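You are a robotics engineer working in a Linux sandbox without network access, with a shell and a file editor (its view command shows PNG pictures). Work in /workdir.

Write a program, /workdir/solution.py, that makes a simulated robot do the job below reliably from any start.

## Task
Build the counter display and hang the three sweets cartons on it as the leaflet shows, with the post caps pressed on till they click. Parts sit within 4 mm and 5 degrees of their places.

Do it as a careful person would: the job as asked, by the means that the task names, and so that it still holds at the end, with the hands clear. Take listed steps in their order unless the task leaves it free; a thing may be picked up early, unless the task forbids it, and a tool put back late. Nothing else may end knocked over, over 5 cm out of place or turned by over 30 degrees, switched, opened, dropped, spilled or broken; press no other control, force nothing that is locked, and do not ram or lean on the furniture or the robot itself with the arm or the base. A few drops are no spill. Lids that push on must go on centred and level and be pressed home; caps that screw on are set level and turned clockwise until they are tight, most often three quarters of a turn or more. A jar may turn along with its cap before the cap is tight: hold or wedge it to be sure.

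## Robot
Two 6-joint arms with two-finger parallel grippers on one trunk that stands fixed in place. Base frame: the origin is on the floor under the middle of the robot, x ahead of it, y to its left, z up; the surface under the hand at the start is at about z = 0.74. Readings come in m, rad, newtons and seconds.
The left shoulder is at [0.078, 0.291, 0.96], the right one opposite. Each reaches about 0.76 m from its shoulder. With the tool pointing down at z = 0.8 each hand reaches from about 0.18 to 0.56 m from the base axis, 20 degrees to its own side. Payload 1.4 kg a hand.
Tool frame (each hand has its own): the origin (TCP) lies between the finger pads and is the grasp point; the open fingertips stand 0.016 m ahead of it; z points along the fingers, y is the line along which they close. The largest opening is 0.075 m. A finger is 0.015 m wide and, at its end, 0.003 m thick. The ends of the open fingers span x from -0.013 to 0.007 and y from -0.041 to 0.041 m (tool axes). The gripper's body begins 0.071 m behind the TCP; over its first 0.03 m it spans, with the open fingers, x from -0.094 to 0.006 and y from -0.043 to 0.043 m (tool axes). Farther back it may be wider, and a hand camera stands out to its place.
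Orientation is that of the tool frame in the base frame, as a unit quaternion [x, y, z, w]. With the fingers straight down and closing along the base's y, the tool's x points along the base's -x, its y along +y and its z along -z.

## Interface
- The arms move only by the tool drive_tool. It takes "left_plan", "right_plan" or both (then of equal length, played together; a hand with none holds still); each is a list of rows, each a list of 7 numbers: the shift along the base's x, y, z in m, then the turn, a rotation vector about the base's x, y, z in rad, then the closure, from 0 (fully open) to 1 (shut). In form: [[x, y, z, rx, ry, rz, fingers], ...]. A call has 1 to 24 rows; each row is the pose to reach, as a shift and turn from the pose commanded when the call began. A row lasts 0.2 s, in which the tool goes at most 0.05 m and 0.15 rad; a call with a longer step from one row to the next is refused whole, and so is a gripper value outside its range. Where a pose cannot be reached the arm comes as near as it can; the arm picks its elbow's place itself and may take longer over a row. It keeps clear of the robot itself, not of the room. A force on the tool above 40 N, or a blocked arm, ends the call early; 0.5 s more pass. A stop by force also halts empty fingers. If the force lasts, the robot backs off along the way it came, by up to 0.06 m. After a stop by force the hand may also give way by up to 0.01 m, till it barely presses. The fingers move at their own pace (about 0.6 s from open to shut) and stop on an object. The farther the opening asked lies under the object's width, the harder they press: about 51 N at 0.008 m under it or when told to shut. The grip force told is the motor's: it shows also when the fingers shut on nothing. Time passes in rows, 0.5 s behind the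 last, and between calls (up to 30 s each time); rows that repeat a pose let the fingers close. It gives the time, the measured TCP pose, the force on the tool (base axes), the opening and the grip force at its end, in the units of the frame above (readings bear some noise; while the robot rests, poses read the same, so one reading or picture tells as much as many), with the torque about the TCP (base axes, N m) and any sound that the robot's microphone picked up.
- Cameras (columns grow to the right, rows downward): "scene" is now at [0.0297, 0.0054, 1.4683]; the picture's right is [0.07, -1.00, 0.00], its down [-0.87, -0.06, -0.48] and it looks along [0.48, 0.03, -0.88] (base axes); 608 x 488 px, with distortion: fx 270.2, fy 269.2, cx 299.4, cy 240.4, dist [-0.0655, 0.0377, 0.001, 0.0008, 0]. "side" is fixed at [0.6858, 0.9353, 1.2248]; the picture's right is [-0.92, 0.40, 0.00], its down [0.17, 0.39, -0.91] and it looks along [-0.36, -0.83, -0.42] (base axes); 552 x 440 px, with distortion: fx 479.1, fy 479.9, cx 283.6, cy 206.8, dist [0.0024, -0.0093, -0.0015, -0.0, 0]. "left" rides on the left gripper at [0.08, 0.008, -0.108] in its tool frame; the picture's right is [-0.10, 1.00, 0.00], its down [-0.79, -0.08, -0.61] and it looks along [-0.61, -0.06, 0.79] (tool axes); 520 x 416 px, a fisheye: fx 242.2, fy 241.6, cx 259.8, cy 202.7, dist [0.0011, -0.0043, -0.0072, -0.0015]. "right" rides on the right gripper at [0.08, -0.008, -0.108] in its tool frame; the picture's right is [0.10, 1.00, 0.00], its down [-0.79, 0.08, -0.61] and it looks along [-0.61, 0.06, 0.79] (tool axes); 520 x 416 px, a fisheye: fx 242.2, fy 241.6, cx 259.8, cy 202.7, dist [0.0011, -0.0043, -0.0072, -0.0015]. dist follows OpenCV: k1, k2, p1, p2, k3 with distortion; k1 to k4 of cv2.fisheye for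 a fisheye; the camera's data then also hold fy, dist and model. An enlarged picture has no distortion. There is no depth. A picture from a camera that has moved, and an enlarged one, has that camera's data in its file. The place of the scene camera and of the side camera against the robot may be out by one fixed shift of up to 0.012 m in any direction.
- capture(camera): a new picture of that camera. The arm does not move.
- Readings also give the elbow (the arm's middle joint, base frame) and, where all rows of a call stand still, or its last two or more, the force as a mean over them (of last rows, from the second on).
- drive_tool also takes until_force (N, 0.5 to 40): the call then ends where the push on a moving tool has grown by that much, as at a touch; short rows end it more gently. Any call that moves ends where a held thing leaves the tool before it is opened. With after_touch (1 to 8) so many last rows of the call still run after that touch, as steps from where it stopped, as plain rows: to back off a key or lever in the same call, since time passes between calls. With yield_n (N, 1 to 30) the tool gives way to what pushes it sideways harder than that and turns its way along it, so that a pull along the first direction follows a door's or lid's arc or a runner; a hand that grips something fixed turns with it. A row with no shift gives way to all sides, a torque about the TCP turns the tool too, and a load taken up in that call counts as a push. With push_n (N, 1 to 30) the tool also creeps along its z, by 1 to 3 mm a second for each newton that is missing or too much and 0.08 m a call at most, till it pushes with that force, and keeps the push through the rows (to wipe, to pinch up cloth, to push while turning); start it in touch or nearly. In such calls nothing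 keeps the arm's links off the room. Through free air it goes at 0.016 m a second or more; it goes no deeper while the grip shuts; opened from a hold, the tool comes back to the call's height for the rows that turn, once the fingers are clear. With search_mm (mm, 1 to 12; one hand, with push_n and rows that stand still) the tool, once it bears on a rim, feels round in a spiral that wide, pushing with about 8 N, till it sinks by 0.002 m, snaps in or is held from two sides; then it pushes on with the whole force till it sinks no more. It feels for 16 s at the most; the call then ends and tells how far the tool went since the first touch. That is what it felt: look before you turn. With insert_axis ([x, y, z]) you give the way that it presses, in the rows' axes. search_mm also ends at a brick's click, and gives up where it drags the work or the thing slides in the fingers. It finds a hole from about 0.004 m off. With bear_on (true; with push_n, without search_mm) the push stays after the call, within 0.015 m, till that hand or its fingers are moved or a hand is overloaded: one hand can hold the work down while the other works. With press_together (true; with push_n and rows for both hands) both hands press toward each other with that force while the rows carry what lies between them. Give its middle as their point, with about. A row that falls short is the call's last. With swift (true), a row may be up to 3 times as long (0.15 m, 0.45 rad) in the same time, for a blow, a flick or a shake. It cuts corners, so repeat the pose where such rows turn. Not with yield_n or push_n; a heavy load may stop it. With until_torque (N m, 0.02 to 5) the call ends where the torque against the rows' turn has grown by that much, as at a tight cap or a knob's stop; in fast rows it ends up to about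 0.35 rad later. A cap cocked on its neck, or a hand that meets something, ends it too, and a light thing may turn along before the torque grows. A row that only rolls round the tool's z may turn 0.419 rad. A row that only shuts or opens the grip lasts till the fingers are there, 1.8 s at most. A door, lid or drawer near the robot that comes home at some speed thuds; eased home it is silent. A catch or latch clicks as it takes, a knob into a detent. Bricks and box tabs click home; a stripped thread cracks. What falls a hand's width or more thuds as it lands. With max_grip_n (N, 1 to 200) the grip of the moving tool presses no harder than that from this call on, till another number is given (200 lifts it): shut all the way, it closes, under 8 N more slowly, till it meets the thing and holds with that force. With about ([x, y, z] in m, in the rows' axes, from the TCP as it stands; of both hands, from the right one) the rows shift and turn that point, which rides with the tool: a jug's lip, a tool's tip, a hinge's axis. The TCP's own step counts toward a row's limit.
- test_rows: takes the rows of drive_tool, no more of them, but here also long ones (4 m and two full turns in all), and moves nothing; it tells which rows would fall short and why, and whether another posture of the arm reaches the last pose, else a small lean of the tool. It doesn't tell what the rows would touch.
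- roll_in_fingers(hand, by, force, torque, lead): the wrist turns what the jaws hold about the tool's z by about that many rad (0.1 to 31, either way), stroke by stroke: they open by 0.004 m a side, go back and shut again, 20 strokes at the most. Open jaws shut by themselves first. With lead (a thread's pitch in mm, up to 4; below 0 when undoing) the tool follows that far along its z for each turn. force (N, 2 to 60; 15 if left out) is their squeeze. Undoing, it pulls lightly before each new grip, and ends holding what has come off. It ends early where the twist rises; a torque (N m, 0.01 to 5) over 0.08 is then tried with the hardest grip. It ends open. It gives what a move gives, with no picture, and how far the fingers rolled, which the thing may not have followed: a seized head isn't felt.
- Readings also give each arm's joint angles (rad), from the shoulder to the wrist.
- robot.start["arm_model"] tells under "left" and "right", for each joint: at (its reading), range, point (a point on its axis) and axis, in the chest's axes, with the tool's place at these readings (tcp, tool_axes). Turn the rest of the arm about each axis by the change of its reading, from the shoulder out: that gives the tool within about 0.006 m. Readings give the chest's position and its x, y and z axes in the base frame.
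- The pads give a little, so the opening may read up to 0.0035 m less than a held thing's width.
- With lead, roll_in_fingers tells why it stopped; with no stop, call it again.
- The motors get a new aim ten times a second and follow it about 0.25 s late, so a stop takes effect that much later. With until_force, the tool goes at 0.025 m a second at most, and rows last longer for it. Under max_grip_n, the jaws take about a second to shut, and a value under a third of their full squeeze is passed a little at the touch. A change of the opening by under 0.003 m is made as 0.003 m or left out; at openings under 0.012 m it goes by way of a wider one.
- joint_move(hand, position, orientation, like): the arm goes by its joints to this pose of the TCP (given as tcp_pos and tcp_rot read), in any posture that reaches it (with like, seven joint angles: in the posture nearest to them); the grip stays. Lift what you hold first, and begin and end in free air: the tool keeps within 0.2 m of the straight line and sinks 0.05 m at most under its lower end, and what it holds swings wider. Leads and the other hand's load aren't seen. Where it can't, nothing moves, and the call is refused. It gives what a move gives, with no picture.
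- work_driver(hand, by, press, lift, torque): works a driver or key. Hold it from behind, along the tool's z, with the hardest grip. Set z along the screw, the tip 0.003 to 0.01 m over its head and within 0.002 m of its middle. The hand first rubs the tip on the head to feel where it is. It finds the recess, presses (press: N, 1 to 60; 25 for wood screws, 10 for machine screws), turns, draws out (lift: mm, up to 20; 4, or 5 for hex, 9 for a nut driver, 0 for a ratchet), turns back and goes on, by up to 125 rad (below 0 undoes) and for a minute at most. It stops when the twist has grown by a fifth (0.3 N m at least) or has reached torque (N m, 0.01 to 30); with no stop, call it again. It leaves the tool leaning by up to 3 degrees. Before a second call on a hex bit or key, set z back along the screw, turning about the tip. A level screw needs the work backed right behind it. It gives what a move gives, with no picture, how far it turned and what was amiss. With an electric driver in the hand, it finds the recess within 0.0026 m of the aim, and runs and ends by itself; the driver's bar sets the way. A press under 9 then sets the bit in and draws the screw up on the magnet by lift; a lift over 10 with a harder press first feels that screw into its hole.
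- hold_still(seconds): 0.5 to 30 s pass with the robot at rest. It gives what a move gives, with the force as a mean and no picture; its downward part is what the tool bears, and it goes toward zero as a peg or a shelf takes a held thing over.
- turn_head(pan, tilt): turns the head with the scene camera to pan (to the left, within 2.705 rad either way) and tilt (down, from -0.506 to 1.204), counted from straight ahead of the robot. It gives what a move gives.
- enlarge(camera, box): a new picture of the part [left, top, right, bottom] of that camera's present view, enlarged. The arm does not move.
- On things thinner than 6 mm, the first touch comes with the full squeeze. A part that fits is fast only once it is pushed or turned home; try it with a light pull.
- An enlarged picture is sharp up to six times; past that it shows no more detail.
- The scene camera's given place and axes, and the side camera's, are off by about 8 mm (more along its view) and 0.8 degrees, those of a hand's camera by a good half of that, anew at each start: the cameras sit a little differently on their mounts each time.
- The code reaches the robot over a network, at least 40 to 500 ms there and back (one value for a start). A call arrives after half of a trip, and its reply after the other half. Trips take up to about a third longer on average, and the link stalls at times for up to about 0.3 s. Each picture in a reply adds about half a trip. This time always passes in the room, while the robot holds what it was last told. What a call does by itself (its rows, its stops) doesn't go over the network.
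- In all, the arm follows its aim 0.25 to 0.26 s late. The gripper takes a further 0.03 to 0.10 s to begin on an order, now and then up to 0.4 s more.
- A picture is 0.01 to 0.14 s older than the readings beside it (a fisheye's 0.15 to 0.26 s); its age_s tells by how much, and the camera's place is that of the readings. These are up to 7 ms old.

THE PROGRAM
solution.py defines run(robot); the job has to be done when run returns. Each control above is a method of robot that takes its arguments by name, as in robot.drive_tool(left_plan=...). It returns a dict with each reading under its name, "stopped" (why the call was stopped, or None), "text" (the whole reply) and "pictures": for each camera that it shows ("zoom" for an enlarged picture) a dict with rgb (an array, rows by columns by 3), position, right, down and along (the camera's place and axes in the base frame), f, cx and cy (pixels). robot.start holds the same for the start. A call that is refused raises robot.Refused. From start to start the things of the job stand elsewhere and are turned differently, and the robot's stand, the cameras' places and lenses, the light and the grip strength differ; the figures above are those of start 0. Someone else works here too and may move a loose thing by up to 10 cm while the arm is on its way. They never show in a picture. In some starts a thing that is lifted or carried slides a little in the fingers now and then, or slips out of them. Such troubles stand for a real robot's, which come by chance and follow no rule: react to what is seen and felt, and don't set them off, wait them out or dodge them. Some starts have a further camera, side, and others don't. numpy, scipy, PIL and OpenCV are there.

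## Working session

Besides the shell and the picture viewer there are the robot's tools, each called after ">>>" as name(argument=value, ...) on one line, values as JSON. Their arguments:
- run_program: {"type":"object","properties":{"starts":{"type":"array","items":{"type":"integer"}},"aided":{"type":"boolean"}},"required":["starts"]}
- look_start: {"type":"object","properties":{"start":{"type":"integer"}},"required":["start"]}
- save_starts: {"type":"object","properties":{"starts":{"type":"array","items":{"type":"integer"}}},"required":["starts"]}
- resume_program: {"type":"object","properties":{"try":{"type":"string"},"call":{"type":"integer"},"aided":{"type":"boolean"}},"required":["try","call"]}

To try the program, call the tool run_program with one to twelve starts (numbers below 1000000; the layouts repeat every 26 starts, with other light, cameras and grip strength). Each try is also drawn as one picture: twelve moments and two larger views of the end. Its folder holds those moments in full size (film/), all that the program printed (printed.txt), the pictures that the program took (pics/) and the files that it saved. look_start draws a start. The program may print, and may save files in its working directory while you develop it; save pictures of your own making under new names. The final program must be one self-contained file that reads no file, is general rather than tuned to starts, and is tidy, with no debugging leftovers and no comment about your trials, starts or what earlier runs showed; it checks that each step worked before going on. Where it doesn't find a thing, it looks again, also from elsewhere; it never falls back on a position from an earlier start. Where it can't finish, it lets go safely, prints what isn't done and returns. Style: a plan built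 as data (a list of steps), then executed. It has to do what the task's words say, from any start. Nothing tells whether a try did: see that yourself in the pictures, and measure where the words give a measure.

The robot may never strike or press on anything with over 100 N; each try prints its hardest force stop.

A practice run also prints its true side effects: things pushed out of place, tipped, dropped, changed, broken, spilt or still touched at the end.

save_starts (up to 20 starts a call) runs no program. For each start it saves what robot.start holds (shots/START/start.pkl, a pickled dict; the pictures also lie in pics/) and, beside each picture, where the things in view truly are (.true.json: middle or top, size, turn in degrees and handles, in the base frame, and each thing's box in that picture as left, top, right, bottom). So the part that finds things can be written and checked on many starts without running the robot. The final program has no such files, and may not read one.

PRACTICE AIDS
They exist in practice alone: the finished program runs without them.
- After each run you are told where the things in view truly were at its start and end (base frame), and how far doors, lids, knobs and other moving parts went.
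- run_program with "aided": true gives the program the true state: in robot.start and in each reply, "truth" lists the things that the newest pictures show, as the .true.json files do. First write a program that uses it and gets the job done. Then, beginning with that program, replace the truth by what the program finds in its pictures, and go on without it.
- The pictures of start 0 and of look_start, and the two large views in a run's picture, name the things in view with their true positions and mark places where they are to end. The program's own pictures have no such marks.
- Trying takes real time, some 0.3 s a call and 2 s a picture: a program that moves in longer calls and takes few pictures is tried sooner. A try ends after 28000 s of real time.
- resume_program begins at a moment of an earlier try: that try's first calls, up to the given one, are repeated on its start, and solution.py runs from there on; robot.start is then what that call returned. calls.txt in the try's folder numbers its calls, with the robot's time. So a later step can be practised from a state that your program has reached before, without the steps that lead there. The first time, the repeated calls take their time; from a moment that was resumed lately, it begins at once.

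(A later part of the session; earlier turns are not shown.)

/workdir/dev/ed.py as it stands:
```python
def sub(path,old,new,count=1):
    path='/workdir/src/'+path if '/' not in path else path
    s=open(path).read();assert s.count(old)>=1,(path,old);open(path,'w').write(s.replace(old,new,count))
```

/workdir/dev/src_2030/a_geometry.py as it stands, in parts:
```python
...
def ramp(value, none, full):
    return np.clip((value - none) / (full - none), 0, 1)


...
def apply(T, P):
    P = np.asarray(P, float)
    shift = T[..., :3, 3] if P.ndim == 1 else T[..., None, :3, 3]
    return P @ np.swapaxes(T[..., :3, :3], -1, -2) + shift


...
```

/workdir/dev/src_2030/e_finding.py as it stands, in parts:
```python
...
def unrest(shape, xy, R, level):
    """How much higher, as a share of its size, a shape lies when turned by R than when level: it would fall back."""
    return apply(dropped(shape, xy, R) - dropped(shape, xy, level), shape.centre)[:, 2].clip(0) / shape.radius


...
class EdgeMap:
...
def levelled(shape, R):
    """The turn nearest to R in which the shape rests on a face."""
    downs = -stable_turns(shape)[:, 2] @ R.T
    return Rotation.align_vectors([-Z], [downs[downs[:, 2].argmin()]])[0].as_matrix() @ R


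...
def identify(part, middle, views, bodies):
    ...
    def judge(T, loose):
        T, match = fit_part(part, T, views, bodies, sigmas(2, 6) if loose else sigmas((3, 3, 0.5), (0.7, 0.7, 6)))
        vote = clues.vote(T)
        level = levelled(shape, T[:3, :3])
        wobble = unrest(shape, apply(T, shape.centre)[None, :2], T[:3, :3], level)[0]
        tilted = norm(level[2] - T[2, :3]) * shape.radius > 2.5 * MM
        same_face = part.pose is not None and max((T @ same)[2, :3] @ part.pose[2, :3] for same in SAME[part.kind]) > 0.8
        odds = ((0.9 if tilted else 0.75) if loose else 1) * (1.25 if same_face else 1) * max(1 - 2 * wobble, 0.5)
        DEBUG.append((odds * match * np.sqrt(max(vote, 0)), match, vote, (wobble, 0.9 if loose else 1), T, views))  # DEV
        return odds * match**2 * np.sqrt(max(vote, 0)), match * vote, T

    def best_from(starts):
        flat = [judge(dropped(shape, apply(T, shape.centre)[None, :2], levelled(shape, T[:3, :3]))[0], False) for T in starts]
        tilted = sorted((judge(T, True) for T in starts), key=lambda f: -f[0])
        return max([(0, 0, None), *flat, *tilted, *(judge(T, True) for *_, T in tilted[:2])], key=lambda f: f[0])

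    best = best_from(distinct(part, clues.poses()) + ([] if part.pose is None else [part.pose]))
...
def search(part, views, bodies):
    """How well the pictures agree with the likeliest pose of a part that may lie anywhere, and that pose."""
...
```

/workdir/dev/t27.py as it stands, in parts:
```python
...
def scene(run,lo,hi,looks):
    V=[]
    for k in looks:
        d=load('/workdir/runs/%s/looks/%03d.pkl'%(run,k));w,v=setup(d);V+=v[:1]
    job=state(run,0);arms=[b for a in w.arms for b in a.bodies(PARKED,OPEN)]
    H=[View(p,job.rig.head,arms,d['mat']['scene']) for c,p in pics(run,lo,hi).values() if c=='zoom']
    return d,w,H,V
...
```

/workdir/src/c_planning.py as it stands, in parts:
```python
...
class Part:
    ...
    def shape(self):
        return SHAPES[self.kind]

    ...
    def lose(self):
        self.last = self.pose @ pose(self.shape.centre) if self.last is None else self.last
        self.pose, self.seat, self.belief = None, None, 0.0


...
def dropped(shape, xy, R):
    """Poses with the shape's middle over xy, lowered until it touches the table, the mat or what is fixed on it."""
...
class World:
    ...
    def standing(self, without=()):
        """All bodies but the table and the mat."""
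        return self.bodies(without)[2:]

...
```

```bash
cd /workdir && cat dev/t42.py | head -30; PYTHONPATH=dev python3 - <<'E'
from ed import sub
sub('src/e_finding.py','''        level = levelled(shape, T[:3, :3])
        wobble = unrest(shape, apply(T, shape.centre)[None, :2], T[:3, :3], level)[0]
        tilted''','''        xy, level = apply(T, shape.centre)[None, :2], levelled(shape, T[:3, :3])
        wobble, sunk = unrest(shape, xy, T[:3, :3], level)[0], (dropped(shape, xy, T[:3, :3])[0] - T)[2, 3]
        tilted''')
sub('src/e_finding.py','''* max(1 - 2 * wobble, 0.5)
''','''* max(1 - 2 * wobble, 0.5)
        odds *= 1 - 0.4 * ramp(sunk, 2 * MM, 5 * MM) * tilted * (shape.radius > 0.1)
''')
sub('src/e_finding.py','''    def best_from(starts):
        flat = [judge(dropped(shape, apply(T, shape.centre)[None, :2], levelled(shape, T[:3, :3]))[0], False) for T in starts]
        tilted = sorted((judge(T, True) for T in starts), key=lambda f: -f[0])
        return max([(0, 0, None), *flat, *tilted, *(judge(T, True) for *_, T in tilted[:2])], key=lambda f: f[0])
''','''    def flat(T):
        return judge(dropped(shape, apply(T, shape.centre)[None, :2], levelled(shape, T[:3, :3]))[0], False)

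    def best_from(starts):
        tilted = sorted((judge(T, True) for T in starts), key=lambda f: -f[0])
        again = [found for *_, T in tilted[:2] for found in (judge(T, True), flat(T))]
        return max([(0, 0, None), *map(flat, starts), *tilted, *again], key=lambda f: f[0])
''')
E
cat > dev/t43.py <<'E'
from t27 import *
d,w,H,V=scene('032_start323',184,192,[46])
part=[p for p in w.parts if p.kind=='plain'][0];print(part.pose is None,len(H));part.lose()
bodies=w.standing()
t=time.time();s,T=search(part,H,bodies);print(s,(apply(T,part.shape.centre)*1e3).round(1),T[2,:3].round(3),time.time()-t)
for x in sorted(e_finding.DEBUG,key=lambda d:-d[0]*d[1])[:6]: print(np.round(x[:3],2),np.round(x[3],2),(apply(x[4],part.shape.centre)*1e3).round(),x[4][2,:3].round(2))
E
cd dev && OMP_NUM_THREADS=1 python3 t43.py 2>&1 | tail -12
```

```text
from st import *
import os,re;OUT=[]
for d in sorted(glob.glob('/workdir/runs/03[2]*')+glob.glob('/workdir/runs/02[68]*')):
    if not os.path.exists(d+'/state_13.pkl'): continue
    run=os.path.basename(d);txt=open(d+'/trace.txt').read();R={n:(c,a,r) for n,c,a,r,p in replies(run)}
    legs=[(int(m[1]),m[2],eval(m[3]),eval(m[4]),int(m[5]),int(m[6])) for m in re.finditer(r'\[(\d+) [^\]]*\] leg \w+ carton [\d.]+ (\w+) at (\[.*?\]) z (\[.*?\]) w(\d+) -> peg ([12])',txt)]
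    for k in (1,2):
        L=[l for l in legs if l[5]==k]
        if not L: continue
        n0,h,p,z,w,_=L[-1]
        e=re.search(r'\[(\d+) [^\]]*\] entered',txt[txt.index('[%d '%n0):])
        if not e: continue
        n=int(e[1]);name=('red','yellow')[k-1]
        def nb(n): return np.array([t['centre'] for t in R[n][2]['truth'] if name in t['name']][0])
        try: d1,d0=1e3*(nb(n+1)-nb(n))[1],1e3*(nb(n)-nb(n0))[1]
        except Exception: continue
        # nearest look before: tool pose
        f=[f for f in sorted(glob.glob(d+'/looks/*.pkl'))]
        m=re.findall(r'\[(\d+) [^\]]*\] look(\d+)',txt);lk=[b for a,b in m if int(a)<=n][-1]
        D=pickle.load(open(d+'/looks/%s.pkl'%lk,'rb'));G=inv(D['found'][0])@D['tool']
        if G[0,2]<0: G=turn(Z,180)@G
        pl=planes_of([(SHAPES['carton'],at(y=70))])
        print(run[6:],k,h[0],w,(G[:3,3]*1e3).round(),G[:3,2].round(2),'xup' if G[2,0]>0 else 'xdn','gap',[round(1e3*hand_gap(G[None],np.array([o*MM]),pl)[0],1) for o in (51,65)],'moved %.0f %.0f'%(d0,d1))
        dense=[finger(1,(16,-15),(-5,-34),(3,10),spacing=1.5),finger(1,(-15,-62),(-34,-100),(10,29),spacing=1.5)] if 'dense' not in globals() else dense
        best=0
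        for s in (1,-1):
          for f in dense:
            P=apply(G,f.points*[1,s,1]+[0,s*.0255,0]);Q=P.copy();Q[:,1]=.02
            ins=(np.einsum('sfk,pk->sfp',SHAPES['carton'].planes[...,:3],Q)+SHAPES['carton'].planes[...,3:]).max(1).min(0)<.0008
            if ins.any(): best=max(best,np.abs(P[ins,1]-G[1,3]).max())
Traceback (most recent call last):
  File "/workdir/dev/t43.py", line 2, in <module>
    d,w,H,V=scene('032_start323',184,192,[46])
            ~~~~~^^^^^^^^^^^^^^^^^^^^^^^^^^^^^
  File "/workdir/dev/t27.py", line 7, in scene
    d=load('/workdir/runs/%s/looks/%03d.pkl'%(run,k));w,v=setup(d);V+=v[:1]
  File "/workdir/dev/t12.py", line 6, in load
    d=pickle.load(open(f,'rb'))
                  ~~~~^^^^^^^^
FileNotFoundError: [Errno 2] No such file or directory: '/workdir/runs/032_start323/looks/046.pkl'
```

```bash
cd /workdir/dev && sed -i "s/\[46\])/[45])/" t43.py && OMP_NUM_THREADS=1 python3 t43.py 2>&1 | tail -12
```

```text
False 8
0.4427990453047501 [-144.8   -1.7    3.1] [1.    0.001 0.009] 0.8859906196594238
[0.49 0.54 0.82] [0. 1.] [-145.   -2.    3.] [1.   0.   0.01]
[0.49 0.54 0.82] [0. 1.] [-145.   -2.    3.] [1.   0.   0.01]
[0.48 0.54 0.82] [0. 1.] [-145.   -2.    3.] [-1.    0.   -0.01]
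[0.48 0.53 0.82] [0. 1.] [-145.   -2.    3.] [-1.    0.   -0.01]
[0.41 0.53 0.83] [0.03 0.9 ] [-147.    0.    6.] [-1.    0.02  0.02]
[0.3  0.7  0.86] [0.07 0.9 ] [-146.   -1.    3.] [ 0.99  0.04 -0.1 ]
```

```bash
cd /workdir/dev && cat bench2.py | cut -c1-200; cat bench3.py | cut -c1-200 | head -50; nproc
```

```text
# whole job logic with a perfect fake robot
from bench1 import loose_of,layout,kit_of
import sys,time
from g_job import *
import g_job,f_robot,tracing
log=[]
class Quiet:
    def __getattr__(s,k): return lambda *a,**kw:None
    def say(s,*a):
        if a[0] in('behind','blocker','TROUBLE'): log.append('<%s>'%' '.join(map(str,a)).replace('\n',' ')[-160:])
    def leg(s,h,part,leg):
        if leg is not None and h.holder(part) and (not leg.final or leg.cost>4): log.append('%s:%s>%s(%.0f)'%(part.name.split()[0],HANDS[leg.grasp.hand][0],leg.seat.name,leg.cost))
g_job.print=lambda *a:None
g_job.TRACE=f_robot.TRACE=Quiet()
class FCal:
    def __init__(s,arm): s.arm=arm
    def true_joints(s,r): return r
    def read_joints(s,r): return r
    def tool(s,r): return s.arm.frames(r)[-1]
class FHand(Hand):
    read=None
    def __init__(s,rig,i):
        s.rig,s.index,s.name,s.arm=rig,i,HANDS[i],rig.world.arms[i];s.calibration=FCal(s.arm);s.local=np.eye(4);s.read=s.aim=PARKED;s.closure=0;s.part=s.grasp=None;s.w=None;s.shown=False
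    def reading(s,w): return s.w if s.closure==1 else (1-s.closure)*OPEN
    def drive(s,postures,**o):
        s.read=s.aim=postures[-1];s.rig.rows+=len(postures)+2.5*(1+len(postures)//24)
        if s.part: s.part.pose=s.tool@inv(s.grasp.tool)
    def press(s,T,f): s.rig.clicks+=1
    def fingers(s,c,**o): s.closure=c
    def take(s,part,g): s.w=float(g.width);return Hand.take(s,part,g)
class FRig:
    def __init__(s,K):
        s.world=World(K);s.world.parts=[Part(n,k,SEATS[t].pose,SEATS[t],c) for n,k,c,t in PACKED];s.hands=[FHand(s,0),FHand(s,1)];s.clicks=0;s.rows=0;s.head=inv(K)@at(30,5,1468)
    def follow_kit(s): pass
    def look(s,h,doubts=(),spots=(),unsure=()): s.rows+=8;return {p:1 for p in doubts},[]
g_job.Rig=FRig
for m in ('survey','glance','recognise','seek_in_hand','tell_way_round'): setattr(Eyes,m,lambda *a,**k:None)
Job.inspect=lambda s:[h.park() for h in s.hands]
_find=Wayfinder.find
def find(s):
    t=time.time();r=_find(s)
    if s.room<.0199 or time.time()-t>4: log.append('<path %.0fs room %.0f n%s>'%(time.time()-t,s.room*1e3,r is not None and len(r)))
    return r
Wayfinder.find=find
def make(i):
    tr=layout(i);K=kit_of(tr);job=Job(K,PLAN);w=job.world;w.parts=w.parts[:9]+loose_of(tr,K)
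    for p in w.parts[9:]: p.name=p.name.replace('post ','')
    return job
if __name__=='__main__':
    for i in map(int,sys.argv[1:]):
        log.clear();t=time.time();job=make(i);job.execute();K=job.world.kit
        print(i,'(%.3f %.2f)'%tuple(K[:2,3]),'%.0fs rows %.0fs'%(time.time()-t,job.rig.rows*.2),*log,'UNDONE %s'%job.undone()[0].goal if job.undone() else '',flush=True)
# random drops: python3 bench3.py first last [kinds]
from bench2 import *
def stable(kind):
    sh=SHAPES[kind];h=ConvexHull(sh.corners);com=sh.centre if kind!='hook' else np.array([-.008,0,-.018]);com=com if kind!='carton' else np.array([0,0,.03])
    out={}
    for s,e in zip(h.simplices,h.equations):
        a,b,c=h.points[s];p=com-(e[:3]@com+e[3])*e[:3]
        u=np.linalg.lstsq(np.c_[b-a,c-a],p-a,rcond=None)[0]
        if u.min()>-1e-6 and u.sum()<1+1e-6: out[tuple(e[:3].round(2))]=e[:3],-(e[:3]@com+e[3])
    low=min(d for _,d in out.values())
    return [Rotation.align_vectors([-Z],[n])[0].as_matrix() for n,d in out.values() if d<2.1*low]
def scene(n,kinds=None):
    rng=np.random.default_rng(n);i=int(rng.integers(26));job=make(i);w=job.world
    ks=[k for k,s in enumerate(PLAN) if s.action=='place' and (not kinds or s.kind in kinds)]
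    k=int(rng.choice(ks))
    if k>2:
        try: job.clear_behind()
        except Trouble: pass
    for s in PLAN[:k]:
        if s.action=='place':
            p=job.candidates(s)[0];p.lay(SEATS[s.goal].pose,SEATS[s.goal]);p.clicked=True;job.finished.add(s)
    for h in job.hands: h.read=h.aim=PARKED
    s=PLAN[k];p=job.candidates(s)[0];goal=SEATS[s.goal];a=p.middle[:2];b=goal.pose[:2,3]
    air=apply(inv(w.kit),[.33,.03,1])[:2];Rs=stable(p.kind);planes=planes_of(w.standing([p]))
    while True:
        c=rng.dirichlet([.5,.5,.3])@np.array([a,b,air])+rng.normal(size=2)*.035
        T=dropped(p.shape,c[None],rot(Z,rng.uniform(0,7))@Rs[rng.integers(len(Rs))])
        if T[0,2,3]+(T[0,2,:3]@p.shape.corners.T).min()<.011 and gap(p.shape,T,planes)[0]>-.0005 and apply(w.kit@T[0],p.shape.centre)[0]>.15: break
    p.lay(T[0]);job.undone=lambda:[s for s in PLAN[:k+1] if not job.is_done(s)];job.clear_behind=lambda:None
    return job,p,'%d L%d %s at %s up %s'%(n,i,s.goal,(p.middle*1000).round().astype(int).tolist(),p.pose[2,:3].round(1).tolist())
if __name__=='__main__':
    for n in range(int(sys.argv[1]),int(sys.argv[2])):
        job,p,name=scene(n,sys.argv[3:]);log.clear();t=time.time();job.execute()
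        print('FAIL' if job.undone() else 'ok',name,'%.0fs'%(time.time()-t),*log[:6],flush=True)
2
```

```bash
cd /workdir/dev && (OMP_NUM_THREADS=1 timeout 560 python3 bench2.py 0 1 2 3 4 5 6 7 8 9 10 11 12 > /tmp/b2a.txt 2>&1 &) ; OMP_NUM_THREADS=1 timeout 560 python3 bench2.py 13 14 15 16 17 18 19 20 21 22 23 24 25 > /tmp/b2b.txt 2>&1; sleep 5; cat /tmp/b2a.txt /tmp/b2b.txt | cut -c1-330 | head -40
```

```text
0 (0.415 0.08) 10s rows 538s <behind cap 1.1 1.2 4.8> cap:l>table(4) plain:l>air(7) hook:r>notch 1(5) hook:r>rail 0(7) cap:l>top 0(6) pink:r>table(8) 
1 (0.465 0.08) 7s rows 469s plain:l>air(7) sign:l>air(7) cap:l>table(7) cap:r>top 1(4) 
2 (0.515 0.08) 11s rows 527s <behind yellow sweets carton 9.0 4.2 4.1> <behind yellow sweets carton 7.8 4.2 4.1> <behind yellow sweets carton 4.2 4.2 4.1> plain:l>air(9) hook:r>air(8) sign:l>air(7) cap:r>table(7) yellow:r>table(10) <path 1s room 4 n4> 
3 (0.515 0.08) 11s rows 538s <behind cap 9.0 8.5 7.6> <behind cap 9.0 8.5 7.6> <behind cap 8.5 8.5 7.6> plain:l>air(7) hook:r>rail 0(6) sign:l>air(7) cap:r>table(13) red:r>table(8) 
4 (0.415 -0.07) 7s rows 470s plain:l>air(8) <path 0s room 16 n3> yellow:r>table(10) 
5 (0.415 0.08) 8s rows 526s plain:l>air(7) hook:r>rail 0(6) cap:l>table(7) <path 0s room 13 n3> <path 0s room 15 n6> red:r>table(8) 
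6 (0.415 0.08) 10s rows 542s <behind cap 2.3 4.8 5.0> <path 0s room 19 n5> cap:r>table(6) plain:l>air(8) hook:r>rail 0(6) <path 0s room 19 n5> <path 0s room 17 n3> red:r>table(8) yellow:r>table(9) pink:r>peg 2(5) 
7 (0.415 0.08) 11s rows 511s <behind cap 9.0 4.5 4.5> <behind cap 6.1 4.5 4.5> <behind cap 4.5 4.5 4.5> plain:l>air(7) hook:r>rail 0(6) cap:r>table(10) red:r>table(8) <path 0s room 18 n5> 
8 (0.515 0.13) 6s rows 527s plain:l>air(7) hook:r>air(8) sign:l>air(8) cap:l>table(7) <path 0s room 18 n4> red:l>peg 0(4) 
9 (0.515 -0.02) 9s rows 515s <behind cap 2.0 3.0 9.0> cap:r>table(5) plain:l>air(7) sign:l>air(8) cap:r>table(7) red:r>peg 0(5) yellow:r>table(9) 
10 (0.465 0.03) 15s rows 517s <behind yellow sweets carton 3.2 3.5 3.5> <behind yellow sweets carton 2.4 3.5 3.5> yellow:r>table(6) plain:l>air(7) <path 0s room 16 n4> sign:l>air(7) cap:l>table(7) cap:r>top 1(7) red:l>peg 0(4) 
11 (0.415 -0.07) 9s rows 452s plain:l>air(8) hook:r>notch 2(5) cap:l>top 0(6) cap:r>top 1(6) red:r>table(9) pink:r>peg 2(5) 
12 (0.465 0.03) 9s rows 542s plain:l>air(7) hook:r>air(8) hook:r>air(7) sign:l>air(7) 
13 (0.465 -0.02) 8s rows 569s plain:l>air(8) hook:r>rail 0(7) sign:l>air(7) cap:r>table(7) yellow:r>table(9) pink:r>table(6) 
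14 (0.415 0.03) 11s rows 570s <behind cap 4.0 8.0 9.0> cap:r>table(8) plain:l>air(7) hook:r>notch 1(6) hook:r>rail 0(7) cap:r>table(7) red:r>table(8) 
15 (0.465 0.13) 9s rows 527s <behind cap 1.7 3.2 3.2> cap:r>table(5) plain:l>air(7) sign:l>air(8) red:l>peg 0(5) pink:r>table(8) 
16 (0.415 0.03) 10s rows 565s plain:l>air(8) <path 1s room 6 n4> hook:r>rail 0(6) hook:r>rail 0(6) <path 1s room 11 n6> pink:r>table(8) <path 0s room 18 n5> 
17 (0.465 0.03) 11s rows 541s <behind pink sweets carton 9.0 3.1 3.1> <behind pink sweets carton 7.7 3.1 3.1> <behind pink sweets carton 3.1 3.1 3.1> plain:l>air(7) sign:l>air(7) cap:r>table(7) cap:r>table(7) yellow:l>peg 1(4) pink:r>table(8) 
18 (0.415 0.08) 9s rows 613s plain:l>air(7) hook:r>air(10) hook:l>notch 0(5) hook:l>notch 2(7) cap:l>table(7) red:r>table(8) 
19 (0.365 0.13) 39s rows 108s <behind red sweets carton 2.1 2.5 3.3> red:r>table(7) <behind cap 1.1 1.6 5.8> cap:l>table(4) <TROUBLE there is no way to get at the plain pegboard > <TROUBLE there is no way to get at the plain pegboard > <TROUBLE there is no way to get at the plain pegboard > <TROUBLE there is no way to get at the
20 (0.465 0.03) 9s rows 532s plain:l>air(7) <path 0s room 17 n5> hook:r>rail 0(7) sign:l>air(7) red:l>table(8) yellow:r>peg 1(5) <path 0s room 19 n5> 
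21 (0.465 -0.07) 9s rows 551s plain:l>air(8) <path 0s room 18 n6> hook:r>air(7) sign:l>air(7) cap:r>table(7) red:r>table(8) 
22 (0.415 -0.02) 7s rows 458s plain:l>air(8) hook:r>notch 0(5) hook:r>notch 1(4) red:r>table(9) pink:r>peg 2(4) 
23 (0.465 0.03) 9s rows 618s plain:l>air(7) hook:r>air(8) hook:r>air(7) sign:l>air(7) <path 0s room 15 n3> red:r>table(8) yellow:r>table(8) pink:r>table(9) 
24 (0.465 0.13) 13s rows 605s <behind red sweets carton 3.5 3.2 3.2> <behind red sweets carton 2.1 3.2 3.2> red:r>table(8) plain:l>air(7) hook:l>notch 2(7) hook:r>rail 0(7) sign:l>air(8) cap:r>table(7) yellow:r>table(9) pink:r>peg 2(4) 
25 (0.515 -0.02) 9s rows 557s plain:l>air(7) hook:r>rail 0(6) sign:l>air(8) cap:l>table(7) red:r>table(8) yellow:r>table(9) <path 0s room 16 n5> 
```

```bash
cd /workdir && cat src/f_robot.py
```

```text
from e_finding import *  # DEV
from tracing import TRACE  # DEV


# ---------------------------------------------------------------- moving and looking

class Trouble(Exception):
    """A step did not go as planned; the job looks again and goes on from what it finds."""


def read_joints(reply, name):
    return np.array(reply[name + "_joint angles"])[[0, 1, 3, 4, 5, 6]]


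class Hand:
    """One arm with its gripper and camera. Poses are true ones, in the kit frame."""

    def __init__(self, rig, index):
        self.rig, self.index, self.name = rig, index, HANDS[index]
        self.arm = rig.world.arms[index]
        start = rig.robot.start
        told = self.arm.shoulder @ links(self.arm.side, read_joints(start, self.name))[-1]
        self.calibration = Calibration(self.arm, inv(told) @ Picture(start["pictures"][self.name]).told)
        self.local = np.eye(4)      # what the last picture showed beyond the calibration
        self.aim = self.read        # the readings that the arm would come to if nothing held it back
        self.closure = 0.0
        self.part = self.grasp = None
        self.shown = False          # whether the head has measured how the part sits in the fingers
        self.baffled = 0            # how many looks in a row have not made it out

    def reading(self, what):
        return self.rig.reply[f"{self.name}_{what}"]

    @property
    def read(self):
        return read_joints(self.rig.reply, self.name)

    @property
    def joints(self):
        return self.calibration.true_joints(self.read)

    @property
    def tool(self):
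        return self.local @ self.calibration.tool(self.read)

    @property
    def load(self):
        return self.part and (self.part.shape, inv(self.grasp.tool))

    def bodies(self):
        return self.arm.bodies(self.joints, self.reading("width"))

    def drive(self, postures, **options):
        """Goes through true postures, a row each; tells why it stopped, if it did."""
        reads = [self.aim]
        for goal in map(self.calibration.read_joints, postures):
            step = step_between(*links(self.arm.side, np.array([reads[-1], goal]))[-1])
            reads += list(np.linspace(reads[-1], goal, int(max(norm(step[:3]) / 0.047, norm(step[3:]) / 0.142)) + 2)[1:])
        told = links(self.arm.side, np.array(reads))[-1]
        for first in range(0, len(reads) - 1, 24):
            rows = step_between(told[first], told[first + 1:first + 25])
            reply = self.rig.call("drive_tool", **{self.name + "_plan": np.c_[rows, np.full(len(rows), self.closure)].tolist()}, **options)
            stopped = reply["stopped"]
            self.aim = self.read if stopped or "out of reach" in reply["text"] else reads[first + len(rows)]
            if stopped:
                break
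        TRACE.drove(self, postures, options)  # DEV
        if "left the tool" in str(stopped):
            self.shown = False
            self.rig.call("hold_still", seconds=1)
        if self.part:
            self.part.pose = self.tool @ inv(self.grasp.tool)
        for hand in self.rig.hands:
            hand.feel()
        return stopped

    def feel(self):
        if self.part and self.reading("width") < (1.2 * MM if self.reading("finger_force") > 3 else 0.4 * self.grasp.width):
            part, self.part, self.grasp = self.part, None, None
            part.lose()
            raise Trouble(f"the {part.name} slipped out of the {self.name} hand")

    def slide(self, *stops, step=0.012, **options):
        """Goes straight to each of the tool poses in turn."""
        stops = (self.local @ self.calibration.tool(self.aim), *stops)
        poses = np.concatenate([[*straight(a, b, step, 0.08), b] for a, b in zip(stops, stops[1:])])
        return self.drive(self.arm.solve(inv(self.local) @ poses), **options)

    def off(self, T, points=np.zeros((1, 3))):
        """How far points that ride with the tool are, at the most, from where tool pose T would put them."""
        return norm(apply(self.tool, points) - apply(T, points), axis=1).max()

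    def above(self, T):
        """How far the held part's corners are, at the most, above where tool pose T would put them."""
        return apply((self.tool - T) @ inv(self.grasp.tool), self.part.shape.corners)[:, 2].max()

    def settle(self, T, tolerance, points=np.zeros((1, 3))):
        """Takes up what the soft joints leave over, in free air."""
        for _ in range(3):
            if self.off(T, points) < tolerance:
                break
            self.aim = self.read
            self.slide(T)

    def press(self, T, force):
        """Stays at tool pose T and bears down with a force, by leading each soft joint as far as it will give."""
        q = self.arm.solve(inv(self.local) @ T)
        heights = self.arm.frames(q + 1e-5 * np.eye(7, 6, -1))[-1][:, 2, 3]
        lead = -force * (heights[1:] - heights[0]) / 1e-5 / STIFFNESS
        return self.drive(np.linspace(self.calibration.true_joints(self.aim), q + lead, 4)[1:])

    def lift_clear(self):
        """Raises a held part that stands in something, or lets it go if the arm can't. Tells whether it moved."""
        if not self.part:
            return False
        poses = pose(np.arange(0, 250, 5)[:, None] * MM * Z) @ self.tool
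        clear = gap(self.part.shape, poses @ inv(self.grasp.tool), planes_of(self.rig.world.bodies([self.part])))
        if clear[0] > 2 * MM:
            return False
        q = self.arm.solve(poses)
        room = self.arm.gap(q, self.reading("width"), self.rig.world.planes(self.index, [self.part]))
        within = np.logical_and.accumulate((self.arm.slack(q) > 0) & (room > min(room[0], 0) - 2 * MM))
        best = np.where(within, clear.clip(None, 0.015).round(3), -1).argmax()
        TRACE.say("lift clear", 5 * best, clear[[0, best]])  # DEV
        if clear[best] < -2 * MM or best and self.slide(poses[best], until_force=15):
            name = self.part.name
            self.unload()
            raise Trouble(f"the {name} does not lift clear")
        return best > 0

    def travel(self, q, width=None):
        """Goes to a posture round everything that is in the way; the fingers take the opening meanwhile."""
        other = self.rig.hands[1 - self.index]
        self.lift_clear()
        self.local, self.aim = np.eye(4), self.read
        planes = planes_of(self.rig.world.bodies([self.part]) + other.bodies())
        widest = max(self.reading("width"), width or 0)
        path = Wayfinder(self.arm, self.rig.world.rng, (self.joints, q), lambda q: self.arm.gap(q, widest, planes, self.load)).find()
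        if path is None or self.arm.slack(q) < 0 or self.arm.gap(q[None], width or widest, planes, self.load)[0] < -2 * MM:
            raise Trouble(f"no free way for the {self.name} arm")
        if width is not None:
            self.closure = 1 - width / OPEN
        postures = []
        for a, b in zip(path, path[1:]):
            fine = self.arm.frames(np.linspace(a, b, 41))[-1]
            steps = step_between(fine[:-1], fine[1:])
            rate = max(norm(steps[:, :3], axis=1).max() / 0.045, norm(steps[:, 3:], axis=1).max() / 0.138, np.abs(b - a).max() / 10)
            n = int(40 * rate) + 1
            postures += [a + (b - a) * t / n for t in (0.4, *(np.arange(n - 1) + 1.3), n - 0.15, n)]
        stopped = self.drive(postures)
        miss = norm(step_between(self.tool, self.arm.frames(q)[-1])[:3])
        if stopped or miss > 0.02:
            raise Trouble(f"the {self.name} arm did not get through: {stopped}")

    def travel_to(self, T, width=None):
        self.travel(self.arm.solve(T), width)

    @property
    def idle(self):
        return not self.part and np.abs(self.joints - PARKED).max() > 0.15

    def park(self):
        if self.idle:
            self.travel(PARKED)

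    def withdraw(self):
        """Parks an empty hand. If it has just lost a part or finds no free way, it first feels its way back and up."""
        if self.idle and self.closure == 1:
            self.feel_away()
            self.fingers(0.7)
        try:
            self.park()
        except Trouble:
            self.feel_away()
            self.park()

    def feel_away(self):
        self.aim = self.read
        self.slide(at(z=15) @ self.tool @ at(z=-35), until_force=8)

    def fingers(self, closure, **options):
        self.closure = closure
        self.rig.call("drive_tool", **{self.name + "_plan": [[0] * 6 + [closure]]}, **options)

    def take(self, part, grasp):
        self.fingers(1, max_grip_n=float(grasp.force))
        width, least = self.reading("width"), grasp.width * (1 - grasp.skew) - 4 * MM
        if not max(least, 1.5 * MM) < width < grasp.width + 3 * MM:
            self.fingers(1 - opening(grasp.width) / OPEN)
            return False
        self.part, self.grasp = part, replace(grasp, cost=np.zeros(()), leeway=np.array(2.5 * MM), width=np.minimum(grasp.width, width + 2 * MM))
        part.seat, part.last, part.clicked, self.shown, self.baffled = None, None, False, False, 0
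        return True

    def let_go(self, barely=False):
        width, self.part, self.grasp = self.grasp.width, None, None
        self.fingers(1 - (width + 5 * MM if barely else opening(width)) / OPEN)

    def unload(self):
        """The last resort for a part that has no place to go: it is lowered till it touches something, and let go."""
        if part := self.part:
            self.slide(at(z=-1000 * self.tool[2, 3]) @ self.tool, until_force=5)
            self.let_go()
            part.lose()
            self.feel_away()


class Rig:
    """The robot with both hands and the head camera, and what is known of the things before it."""

    def __init__(self, robot):
        self.robot, self.reply, self.clicks = robot, robot.start, 0
        self.fold_arms()
        self.call("turn_head", pan=0, tilt=0.95)
        self.head_picture = self.capture("scene")
        kit = find_foot(self.head_picture)
        self.world = World(kit)
        self.world.parts = [Part(name, kind, SEATS[seat].pose, SEATS[seat], colour) for name, kind, colour, seat in PACKED]
        self.head = inv(kit) @ self.head_picture.told
        self.fit_head([self.head_picture], np.r_[sigmas(8, 0.8)[:5], 2 * DEG])
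        kit = self.head_picture.told @ inv(self.head)
        self.world.place(pose([*kit[:2, 3], MAT_Z * MM], rot(Z, np.arctan2(kit[1, 0], kit[0, 0]))))
        self.hands = [Hand(self, i) for i in (0, 1)]
        self.mat = {name: mat_colour(self.head_picture, self.head, self.world.standing()) for name in ("scene", *HANDS)}

    def call(self, control, **arguments):
        try:
            reply = getattr(self.robot, control)(**arguments)
        except self.robot.Refused as refusal:
            raise Trouble(f"{control} was refused: {refusal}")
        if "left_width" in reply:
            self.reply = reply
        self.clicks += any(sound in str(reply.get("heard")) for sound in ("snap", "click"))
        TRACE.call(self, control, arguments, reply)  # DEV
        return reply

    def fold_arms(self):
        """Swings both arms out to the sides, high over the table and out of the head's view."""
        plans = {}
        for name, side in zip(HANDS, (1, -1)):
            T = links(side, np.linspace(read_joints(self.reply, name), PARKED, 23))[-1]
            plans[name + "_plan"] = np.c_[step_between(T[0], T[1:]), np.zeros(22)].tolist()
        self.call("drive_tool", **plans)

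    def capture(self, camera):
        return Picture(self.call("capture", camera=camera)["pictures"][camera])

    def enlarge(self, camera, whole, points):
        """An enlarged picture round points, which are given in the camera's frame."""
        uv = whole.project(points).clip(0, whole.size)
        width = np.clip((np.ptp(uv, axis=0) * [1, 1.25]).max() * 1.15 + 10, whole.size[0] / 6, whole.size[0])
        half = np.array([0.5, 0.4]) * width
        middle = ((uv.min(0) + uv.max(0)) / 2).clip(half, whole.size - half)
        box = np.r_[middle - half, middle + half].astype(int).tolist()
        return Picture(self.call("enlarge", camera=camera, box=box)["pictures"]["zoom"])

    def arms(self):
        return [body for hand in self.hands for body in hand.bodies()]

    def fit_head(self, pics, doubt):
        shapes, poses = zip(*self.world.bodies(self.world.loose()))
        fit = fit_cameras(pics, shapes, lambda x: ([twist(x) @ self.head] * len(pics), np.array(poses)), np.diag(doubt**2))
        if fit.quality() < SURE:
            raise Trouble("the kit is not to be seen on the table")
        self.head = twist(fit.x) @ self.head

    def follow_kit(self):
        """Moves the kit frame along if the kit has been pushed over the table."""
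        pic, (shapes, poses) = self.capture("scene"), zip(*self.world.bodies(self.world.loose()), *self.arms())
        still, moved = (fit_cameras([pic], shapes, lambda x: ([twist(x) @ self.head], np.array(poses)), np.diag(spread**2))
                        for spread in (sigmas(0.5, 0.05), sigmas((25, 25, 0.1), (0.01, 0.01, 3))))
        TRACE.say("kit", "%.2f %.2f" % (still.quality(), moved.quality()), (moved.x / sigmas(1, 1)).round(1))  # DEV
        if moved.quality() > max(0.44, still.quality() + 0.12):
            before = self.head
            self.head = twist(moved.x) @ before
            self.fit_head(self.tiles(), sigmas((2, 2, 0.1), (0.01, 0.01, 0.3)))
            self.world.kit = self.world.kit @ before @ inv(self.head)
            for hand in self.hands:
                hand.calibration.told_base = self.head @ inv(before) @ hand.calibration.told_base
                hand.calibration.learn(0)

    def tiles(self):
        """The whole work top in enlarged pictures from the head."""
        return [self.enlarge("scene", self.head_picture, apply(inv(self.head), np.array(rect(span(120, x), span(150, y), 20)) * MM))
                for x in (-120, 150) for y in (-430, -145, 145, 430)]

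    def head_views(self, pics):
        return [View(pic, self.head, self.arms(), self.mat["scene"]) for pic in pics]

    def look(self, hand, doubts=(), spots=(), unsure=()):
        """Fits the hand's camera, and each part in doubts (part: covariance about its middle), to new pictures.

        spots are groups of points to enlarge, with the hand's camera and with the head's. Parts in unsure are left out.
        Gives how well each doubted part matches (nan if it is out of sight), and the views.
        """
        calibration, doubts, world = hand.calibration, dict(doubts), self.world
        whole = self.capture(hand.name)
        read = joints_for(hand.arm.side, inv(hand.arm.shoulder) @ whole.told @ inv(calibration.told_mount))
        camera, J, scatter = calibration.expect(read)
        if hand.part:
            hand.part.pose = camera @ inv(calibration.mount) @ inv(hand.grasp.tool)
        parts = list(doubts) + [p for p in world.parts if p not in doubts and p not in unsure and p.pose is not None]
        own = hand.bodies()
        bodies = [(p.shape.bare() if p in world.loose() and p not in doubts else p.shape, p.pose) for p in parts]
        bodies += world.furniture() + self.hands[1 - hand.index].bodies() + own
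        shapes, poses = [b[0] for b in bodies], np.array([b[1] for b in bodies])
        riding = [k for k, p in enumerate(parts) if p is hand.part] + list(range(len(bodies) - len(own), len(bodies)))
        centres = pose(np.array([p.shape.centre for p in doubts]).reshape(-1, 3))

        def enlarged(name, picture, eye):
            found = []
            for points in spots:
                seen = apply(inv(eye), points)
                shown = picture.shows(seen)
                if (shown & ~hidden(points, eye[:3, 3], planes_of(self.arms()))).mean() > 0.15:
                    found.append(self.enlarge(name, picture, seen[shown]))
            return found

        near, far = [whole] + enlarged(hand.name, whole, camera), enlarged("scene", self.head_picture, self.head)

        def place(x):
            moves = twist(x.reshape(-1, 6))
            T = poses.copy()
            T[:len(doubts)] = T[:len(doubts)] @ centres @ moves[2:] @ inv(centres)
            T[riding] = camera @ moves[0] @ inv(camera) @ T[riding]
            return [camera @ moves[0]] * len(near) + [self.head @ moves[1]] * len(far), T

        prior = block_diag(2 * (J @ calibration.cov @ J.T + scatter), np.diag(sigmas(0.3, 0.02) ** 2), *doubts.values())
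        fit = (fit_edges if doubts or spots else fit_cameras)(near + far, shapes, place, prior)
        if not (doubts or spots) and fit.quality() < 0.37:
            raise Trouble(f"the {hand.name} hand's camera does not make out the kit")
        cameras, found = place(fit.x)
        calibration.update(J, scatter, prior[:6, :6], fit.x[:6], np.linalg.inv(fit.information)[:6, :6])
        tool = cameras[0] @ inv(calibration.mount)
        hand.local = tool @ inv(calibration.tool(read))
        quality = {part: fit.quality(k) if (fit.owner == k).sum() >= 10 else np.nan for k, part in enumerate(doubts)}
        for k, part in enumerate(doubts):
            if fit.quality(k) > SURE:
                part.pose = found[k]
                if part is hand.part:
                    hand.grasp = replace(hand.grasp, tool=inv(part.pose) @ tool)
        colour = mat_colour(whole, cameras[0], world.standing() + self.arms())
        self.mat[hand.name] = self.mat[hand.name] if colour is None else colour
        TRACE.look(self, hand, near + far, cameras, shapes, poses, found, fit, doubts, quality)  # DEV
        return quality, [View(pic, cameras[0], self.arms(), self.mat[hand.name]) for pic in near] + self.head_views(far)


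SURE = 0.3      # the share of a part's edges that must show for it to count as seen
PACKED = [("foot", "foot", "black", "mat"),
          *[("post", "post", "blue", f"holder {i}") for i in (0, 1)],
          ("plain pegboard", "plain", "blue", "rack plain"),
          ("notched pegboard", "notched", "white", "rack notched"),
          *[("hook", "hook", "metal", f"rail {i}") for i in (0, 1, 2)],
          ("sign", "sign", "red", "rack sign")]
```

```bash
cd /workdir && sed -n 265,520p src/c_planning.py
```

```text
SAME = {kind: [np.eye(4), half_turn(Z)] for kind in SHAPES}
SAME["hook"] = [np.eye(4)]
SAME["post"] += [half_turn(X, 125), half_turn(Y, 125)]
TURNED_OVER = {"cap": half_turn(X, 7.6), "sign": half_turn(X, 25)}
TELLING_SIDE = {"hook": Y, "cap": Z}
SET_DOWN = {"cap": [at(), at(z=12.5) @ turn(Y, 90) @ at(z=-7.5), at(z=14.5) @ turn(X, 90) @ at(z=-7.5)],
            "carton": [at(), at(z=17) @ turn(Y, 90) @ at(z=-40)]}
TAKES = {"foot": ("mat",), "post": ("holder", "socket"), "hook": ("rail", "notch"), "cap": ("top",), "carton": ("peg",),
         **{kind: (f"rack {kind}", f"grooves {kind}") for kind in RACKS}}
LANE = Shape(solid(box((-250, 0), span(50), (-60, 150))), spacing=1000)


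def same_pose(part, A, B, shift, angle):
    """Whether two poses put the part, or the part turned so that it looks the same, in one place."""
    centre = pose(part.shape.centre)
    steps = np.array([step_between(A @ same @ centre, B @ centre) for same in SAME[part.kind]])
    return ((norm(steps[:, :3], axis=1) < shift) & (norm(steps[:, 3:], axis=1) < angle)).any()


def variants(kind, seat):
    """The seat for each way round that the part may sit in it. A panel may be let go a little above its end."""
    drops = (0, 14, 24) if seat.name.startswith("grooves") else (0,)
    return [replace(seat, pose=at(z=d) @ seat.pose @ same, way=tuple((x, y, z - d) for x, y, z in seat.way), cost=seat.cost + d / 20, mouth=seat.mouth - d)
            for d in drops for same in SAME[kind]]


# ---------------------------------------------------------------- what an arm can do

class Arm:
    """An arm's true kinematics in the kit frame, as far as the pictures have shown them."""

    def __init__(self, name, kit):
        self.name, self.side = name, 1 if name == "left" else -1
        self.shoulder = pose([0.06, 0.3 * self.side, 0.96])
        self.base = inv(kit) @ self.shoulder
        self.offset = np.zeros(6)

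    def solve(self, T):
        return joints_for(self.side, inv(self.base) @ T)

    def frames(self, q):
        return [self.base @ F for F in links(self.side, q)]

    def slack(self, q):
        """How far joint angles stay from their limits and from the straight elbow."""
        read = q - self.offset
        room = np.minimum(read - JOINT_LOW, JOINT_HIGH - read)
        room[..., 2] = np.minimum((np.minimum(q, read)[..., 2] - FORE_ANGLE - 0.1) / 2, 2.6 - read[..., 2])
        return room.min(-1)

    def bodies(self, q, width):
        F = self.frames(q)
        return list(zip(LIMBS, F)) + hand_bodies(F[-1], width)

    def gap(self, q, width, planes, load=None):
        """Clearance at each posture q; load: a held shape and its pose in the tool's frame."""
        bodies = self.bodies(q, width)[1:]
        if load:
            bodies.append((load[0], bodies[3][1] @ load[1]))
        with_shoulder = np.concatenate([planes, planes_of([(LIMBS[0], self.base)])])
        told = self.shoulder @ np.array(links(self.side, q - self.offset))
        return np.min([gap(shape, T, with_shoulder if k > 1 else planes) for k, (shape, T) in enumerate(bodies)]
                      + [gap(shape, T, GUARD.planes) for shape, T in [(LIMBS[3], told[3]), *hand_bodies(told[-1], width)]], axis=0)


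# ---------------------------------------------------------------- choosing grasps

REGRASP = 3.0
LEAST_SLACK = 0.03
BACK_SHIFTS = [rot(Y, a * DEG) @ (-Z * d * MM) for a, d in ((0, 45), (35, 45), (-35, 45), (0, 75), (70, 45), (0, 30), (-70, 45))]


def exposure(P):
    """A cost for holding a part at these points: from over the table's edge or the display, it would fall badly."""
    return 3 * ramp(P[:, 0], -0.1, -0.22) + ramp(P[:, 0], -0.07, -0.02) * ramp(np.abs(P[:, 1]), 0.22, 0.16) + 2 * P[:, 2]


def poses_of(seats):
    return np.array([seat.pose for seat in seats]).reshape(-1, 4, 4)


def hopeful(costs, count):
    """The indices of the lowest finite costs."""
    return np.argsort(costs)[:min(np.isfinite(costs).sum(), count)]


@dataclass
class Leg:
    """What to do with a held part: put it into a seat, or hold it out in the air for the other hand's grasp."""
    cost: float
    grasp: Grasps
    seat: Seat
    taker: Grasps = None
    final: bool = False


class World:
    """The arms, the parts and the furniture."""

    def __init__(self, kit):
        self.parts = []
        self.rng = np.random.default_rng(0)
        self.seed = 0           # plans drawn with one seed agree with each other
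        self.failures = []      # hands and tool poses with which something went wrong
        self.grasps = {kind: all_grasps(kind) for kind in PINCHES}
        self.place(kit)

    def place(self, kit):
        """Sets the kit frame's pose in the robot's base frame."""
        self.kit = kit
        self.arms = [Arm(name, kit) for name in HANDS]

    def lots(self, draw=0):
        return np.random.default_rng([self.seed, draw])

    def furniture(self):
        return [(shape, np.eye(4)) for shape in (TABLE, MAT, STANDS, ROOM)] + [(TRUNK, inv(self.kit))]

    def standing(self, without=()):
        """All bodies but the table and the mat."""
        return self.bodies(without)[2:]

    def bodies(self, without=()):
        return self.furniture() + [(p.shape, p.pose) for p in self.parts if p not in without and p.pose is not None]

    def loose(self):
        return [p for p in self.parts if p.seat and p.seat.name == "table"]

    def in_seat(self, name):
        return next((p for p in self.parts if p.seat and p.seat.name == name), None)

    def mates(self, seat):
        return [part for name in seat.mates if (part := self.in_seat(name))]

    def as_built(self, seat):
        """The seat, moved along with the parts that make it."""
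        mates = self.mates(seat)
        if not mates:
            return seat
        ideal, real = (np.vstack([apply(T(p), p.shape.corners) for p in mates]) for T in (lambda p: p.seat.pose, lambda p: p.pose))
        R = Rotation.align_vectors(real - real.mean(0), ideal - ideal.mean(0))[0].as_matrix()
        return replace(seat, pose=pose(real.mean(0) - R @ ideal.mean(0), R) @ seat.pose)

    def sits_well(self, part, roughly=False):
        shift, angle = (6, 15) if roughly else (3.5, 4.5)
        return same_pose(part, self.as_built(part.seat).pose, part.pose, shift * MM, angle * DEG)

    def planes(self, hand, without=()):
        """What this hand has to keep clear of, with the other arm parked."""
        return planes_of(self.bodies(without) + self.arms[1 - hand].bodies(PARKED, OPEN))

    def misgiving(self, place, grasps):
        """A cost for each grasp that would bring a hand to about where it has failed before."""
        cost = np.zeros(len(grasps))
        for hand, T in self.failures if len(grasps) else ():
            cost += 1.2 * (grasps.hand == hand) * np.exp(-norm(step_between(T, place @ grasps.tool) / sigmas(30, 20), axis=1) ** 2)
        return cost

    def reach(self, part, seat, grasps, without=()):
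        """The cost of each grasp at a seat (inf if it cannot be had), and the shift by which the open hand backs off."""
        cost, back = np.full(len(grasps), np.inf), np.zeros((len(grasps), 3))
        stops = seat.poses()
        way = np.concatenate([seat.pose[None]] + [straight(a, b, 0.03) for a, b in zip(stops, stops[1:])])
        others = planes_of((p.shape, p.pose) for p in self.loose() if p is not part and p not in without)
        if gap(part.shape, way[-1:], others).min() < 0:
            return cost, back
        for hand, arm in enumerate(self.arms):
            i = np.flatnonzero(grasps.hand == hand)
            q = arm.solve(way @ grasps.tool[i, None])
            slack = np.where(np.abs(np.diff(q, axis=1)).max((1, 2)) < 0.7, arm.slack(q).min(1) + 10 * grasps.leeway[i], -1)
            i, q, slack = (a[slack > LEAST_SLACK] for a in (i, q, slack))
            if not len(i):
                continue
            planes = self.planes(hand, (part, *without))
            clear = arm.gap(q[:, 0], opening(grasps.width[i]), planes) + grasps.leeway[i]
            i, q, slack, clear = (a[clear > 0] for a in (i, q, slack, clear))
            if not len(i):
                continue
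            further = arm.gap(q.reshape(-1, 6), np.repeat(grasps.width[i], len(way)), planes).reshape(len(i), -1)
            clear = np.minimum(clear, further.min(1) + grasps.leeway[i])
            i, slack, clear = (a[clear > 0] for a in (i, slack, clear))
            ease, back[i] = self.back_off(arm, part.shape, seat.pose, grasps[i], planes)
            cost[i] = ease + 0.05 / slack + 3 * MM / (clear + 1.5 * MM)
        return cost + self.misgiving(seat.pose, grasps), back

    @staticmethod
    def back_off(arm, shape, place, grasps, planes):
        """The best straight way for the open hand away from a part: its cost, and the shift in the tool's frame."""
        cost, back = np.full(len(grasps), np.inf), np.zeros((len(grasps), 3))
        own = planes_of([(shape, place)])
        for k, shift in enumerate(BACK_SHIFTS):
            i = np.flatnonzero(cost > 0.5 + 0.1 * k)
            if not len(i):
                break
            q = arm.solve(place @ grasps.tool[i, None] @ pose(np.array([0, 0.25, 0.5, 1])[:, None] * shift))
            slack = np.where(np.abs(np.diff(q, axis=1)).max((1, 2)) < 0.7, arm.slack(q).min(1) + 10 * grasps.leeway[i], -1)
            i, q = i[slack > LEAST_SLACK], q[slack > LEAST_SLACK, 1:]
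            if not len(i):
                continue
            clear = arm.gap(q.reshape(-1, 6), np.repeat(opening(grasps.width[i]), 3), np.concatenate([planes, own])).reshape(-1, 3)
            clear += grasps.leeway[i, None]
            new = np.where((clear.min(1) > 0) & (clear[:, 2] > 4 * MM), 0.1 * k + 4 * MM / np.maximum(clear[:, 2], MM), np.inf)
            i, new = i[new < cost[i]], new[new < cost[i]]
            cost[i], back[i] = new, shift
        return cost, back

    def at_seats(self, part, seats, grasps, without):
        """For each grasp the cost at the best of the seats, and that seat's index."""
        costs = np.array([self.reach(part, seat, grasps, without)[0] + seat.cost for seat in seats])
        return costs.min(0), costs.argmin(0)

    def pickups(self, part, without=()):
        """The grasps with which a part can be taken from where it is. Odd ones are sought where the usual ones are few."""
        def possible(grasps):
            return grasps.plus(self.reach(part, replace(part.seat, pose=part.pose), grasps, without)[0])

        found = possible(self.grasps[part.kind])
        if len(found) < 8 and part.seat.name == "table":
            grasps = random_grasps(part.kind, self.lots(), 120000)
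            grasps = grasps[np.isfinite(self.hopes(part.pose[None], grasps, LEAST_SLACK, TABLE_Z * MM)[0])]
            grasps = grasps[hand_gap(part.pose @ grasps.tool, opening(grasps.width), MAT.planes) > 0]
            found = found.also(possible(fitting(part.kind, grasps[:3000])))
        return found

    def enders(self, part, goal, without=()):
        """The grasps with which a part can be brought into the goal seat."""
        grasps = self.grasps[part.kind]
        return grasps.plus(self.at_seats(part, variants(part.kind, goal), grasps, without)[0])

    def built(self, kinds=("post", "hook", *RACKS)):
        """The world as it will be when the parts of these kinds are in the display, with no loose things."""
        later = copy.copy(self)
        later.parts = [p for p in self.parts if p.kind not in (*kinds, *SET_DOWN)]
        later.parts += [Part(kind, kind, seat.pose, seat) for kind in kinds for seat in SEAT_LIST if seat.name.startswith(TAKES[kind][-1])]
        return later

    def hardship(self, part):
        """How hard a part is to pick up: the mean cost of the few best grasps."""
        return np.sort(np.r_[self.pickups(part).cost, [9] * 6])[:6].mean()

    def asides(self, part, goal):
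        """Legs that bring a loose part to where it is out of the way and can still be had once the display stands."""
        later, rng = self.built(), self.lots()
        seats, starts, ends = self.spare_seats(part, rng), self.pickups(part).some(80, rng), later.enders(part, goal).some(120, rng)
        lanes = [(LANE, at(y=y)) for y in (-80, 80)] + [(LANE, p.pose) for p in self.parts if p.seat and p.seat.name.startswith("rail")]
        room = np.array([gap(part.shape, poses_of(seats), planes_of([lane])) for lane in lanes])
        extra = [s.cost for s in seats] + 2 * (1 - room / FAR).clip(0, 1.5).sum(0)
        hope = extra + sum((self.hopes(poses_of(seats), g) + g.cost).min(1, initial=np.inf) for g in (starts, ends))
        legs = []
        for k in hopeful(hope, 80):
            before = starts.cost + self.reach(part, seats[k], starts)[0]
            cost = before.min() + extra[k]
            if np.isfinite(cost) and np.isfinite(cost := cost + (ends.cost + later.reach(part, seats[k], ends)[0]).min()):
                legs.append(Leg(cost, starts[before.argmin()], seats[k], final=True))
            if len(legs) == 8:
                break
```

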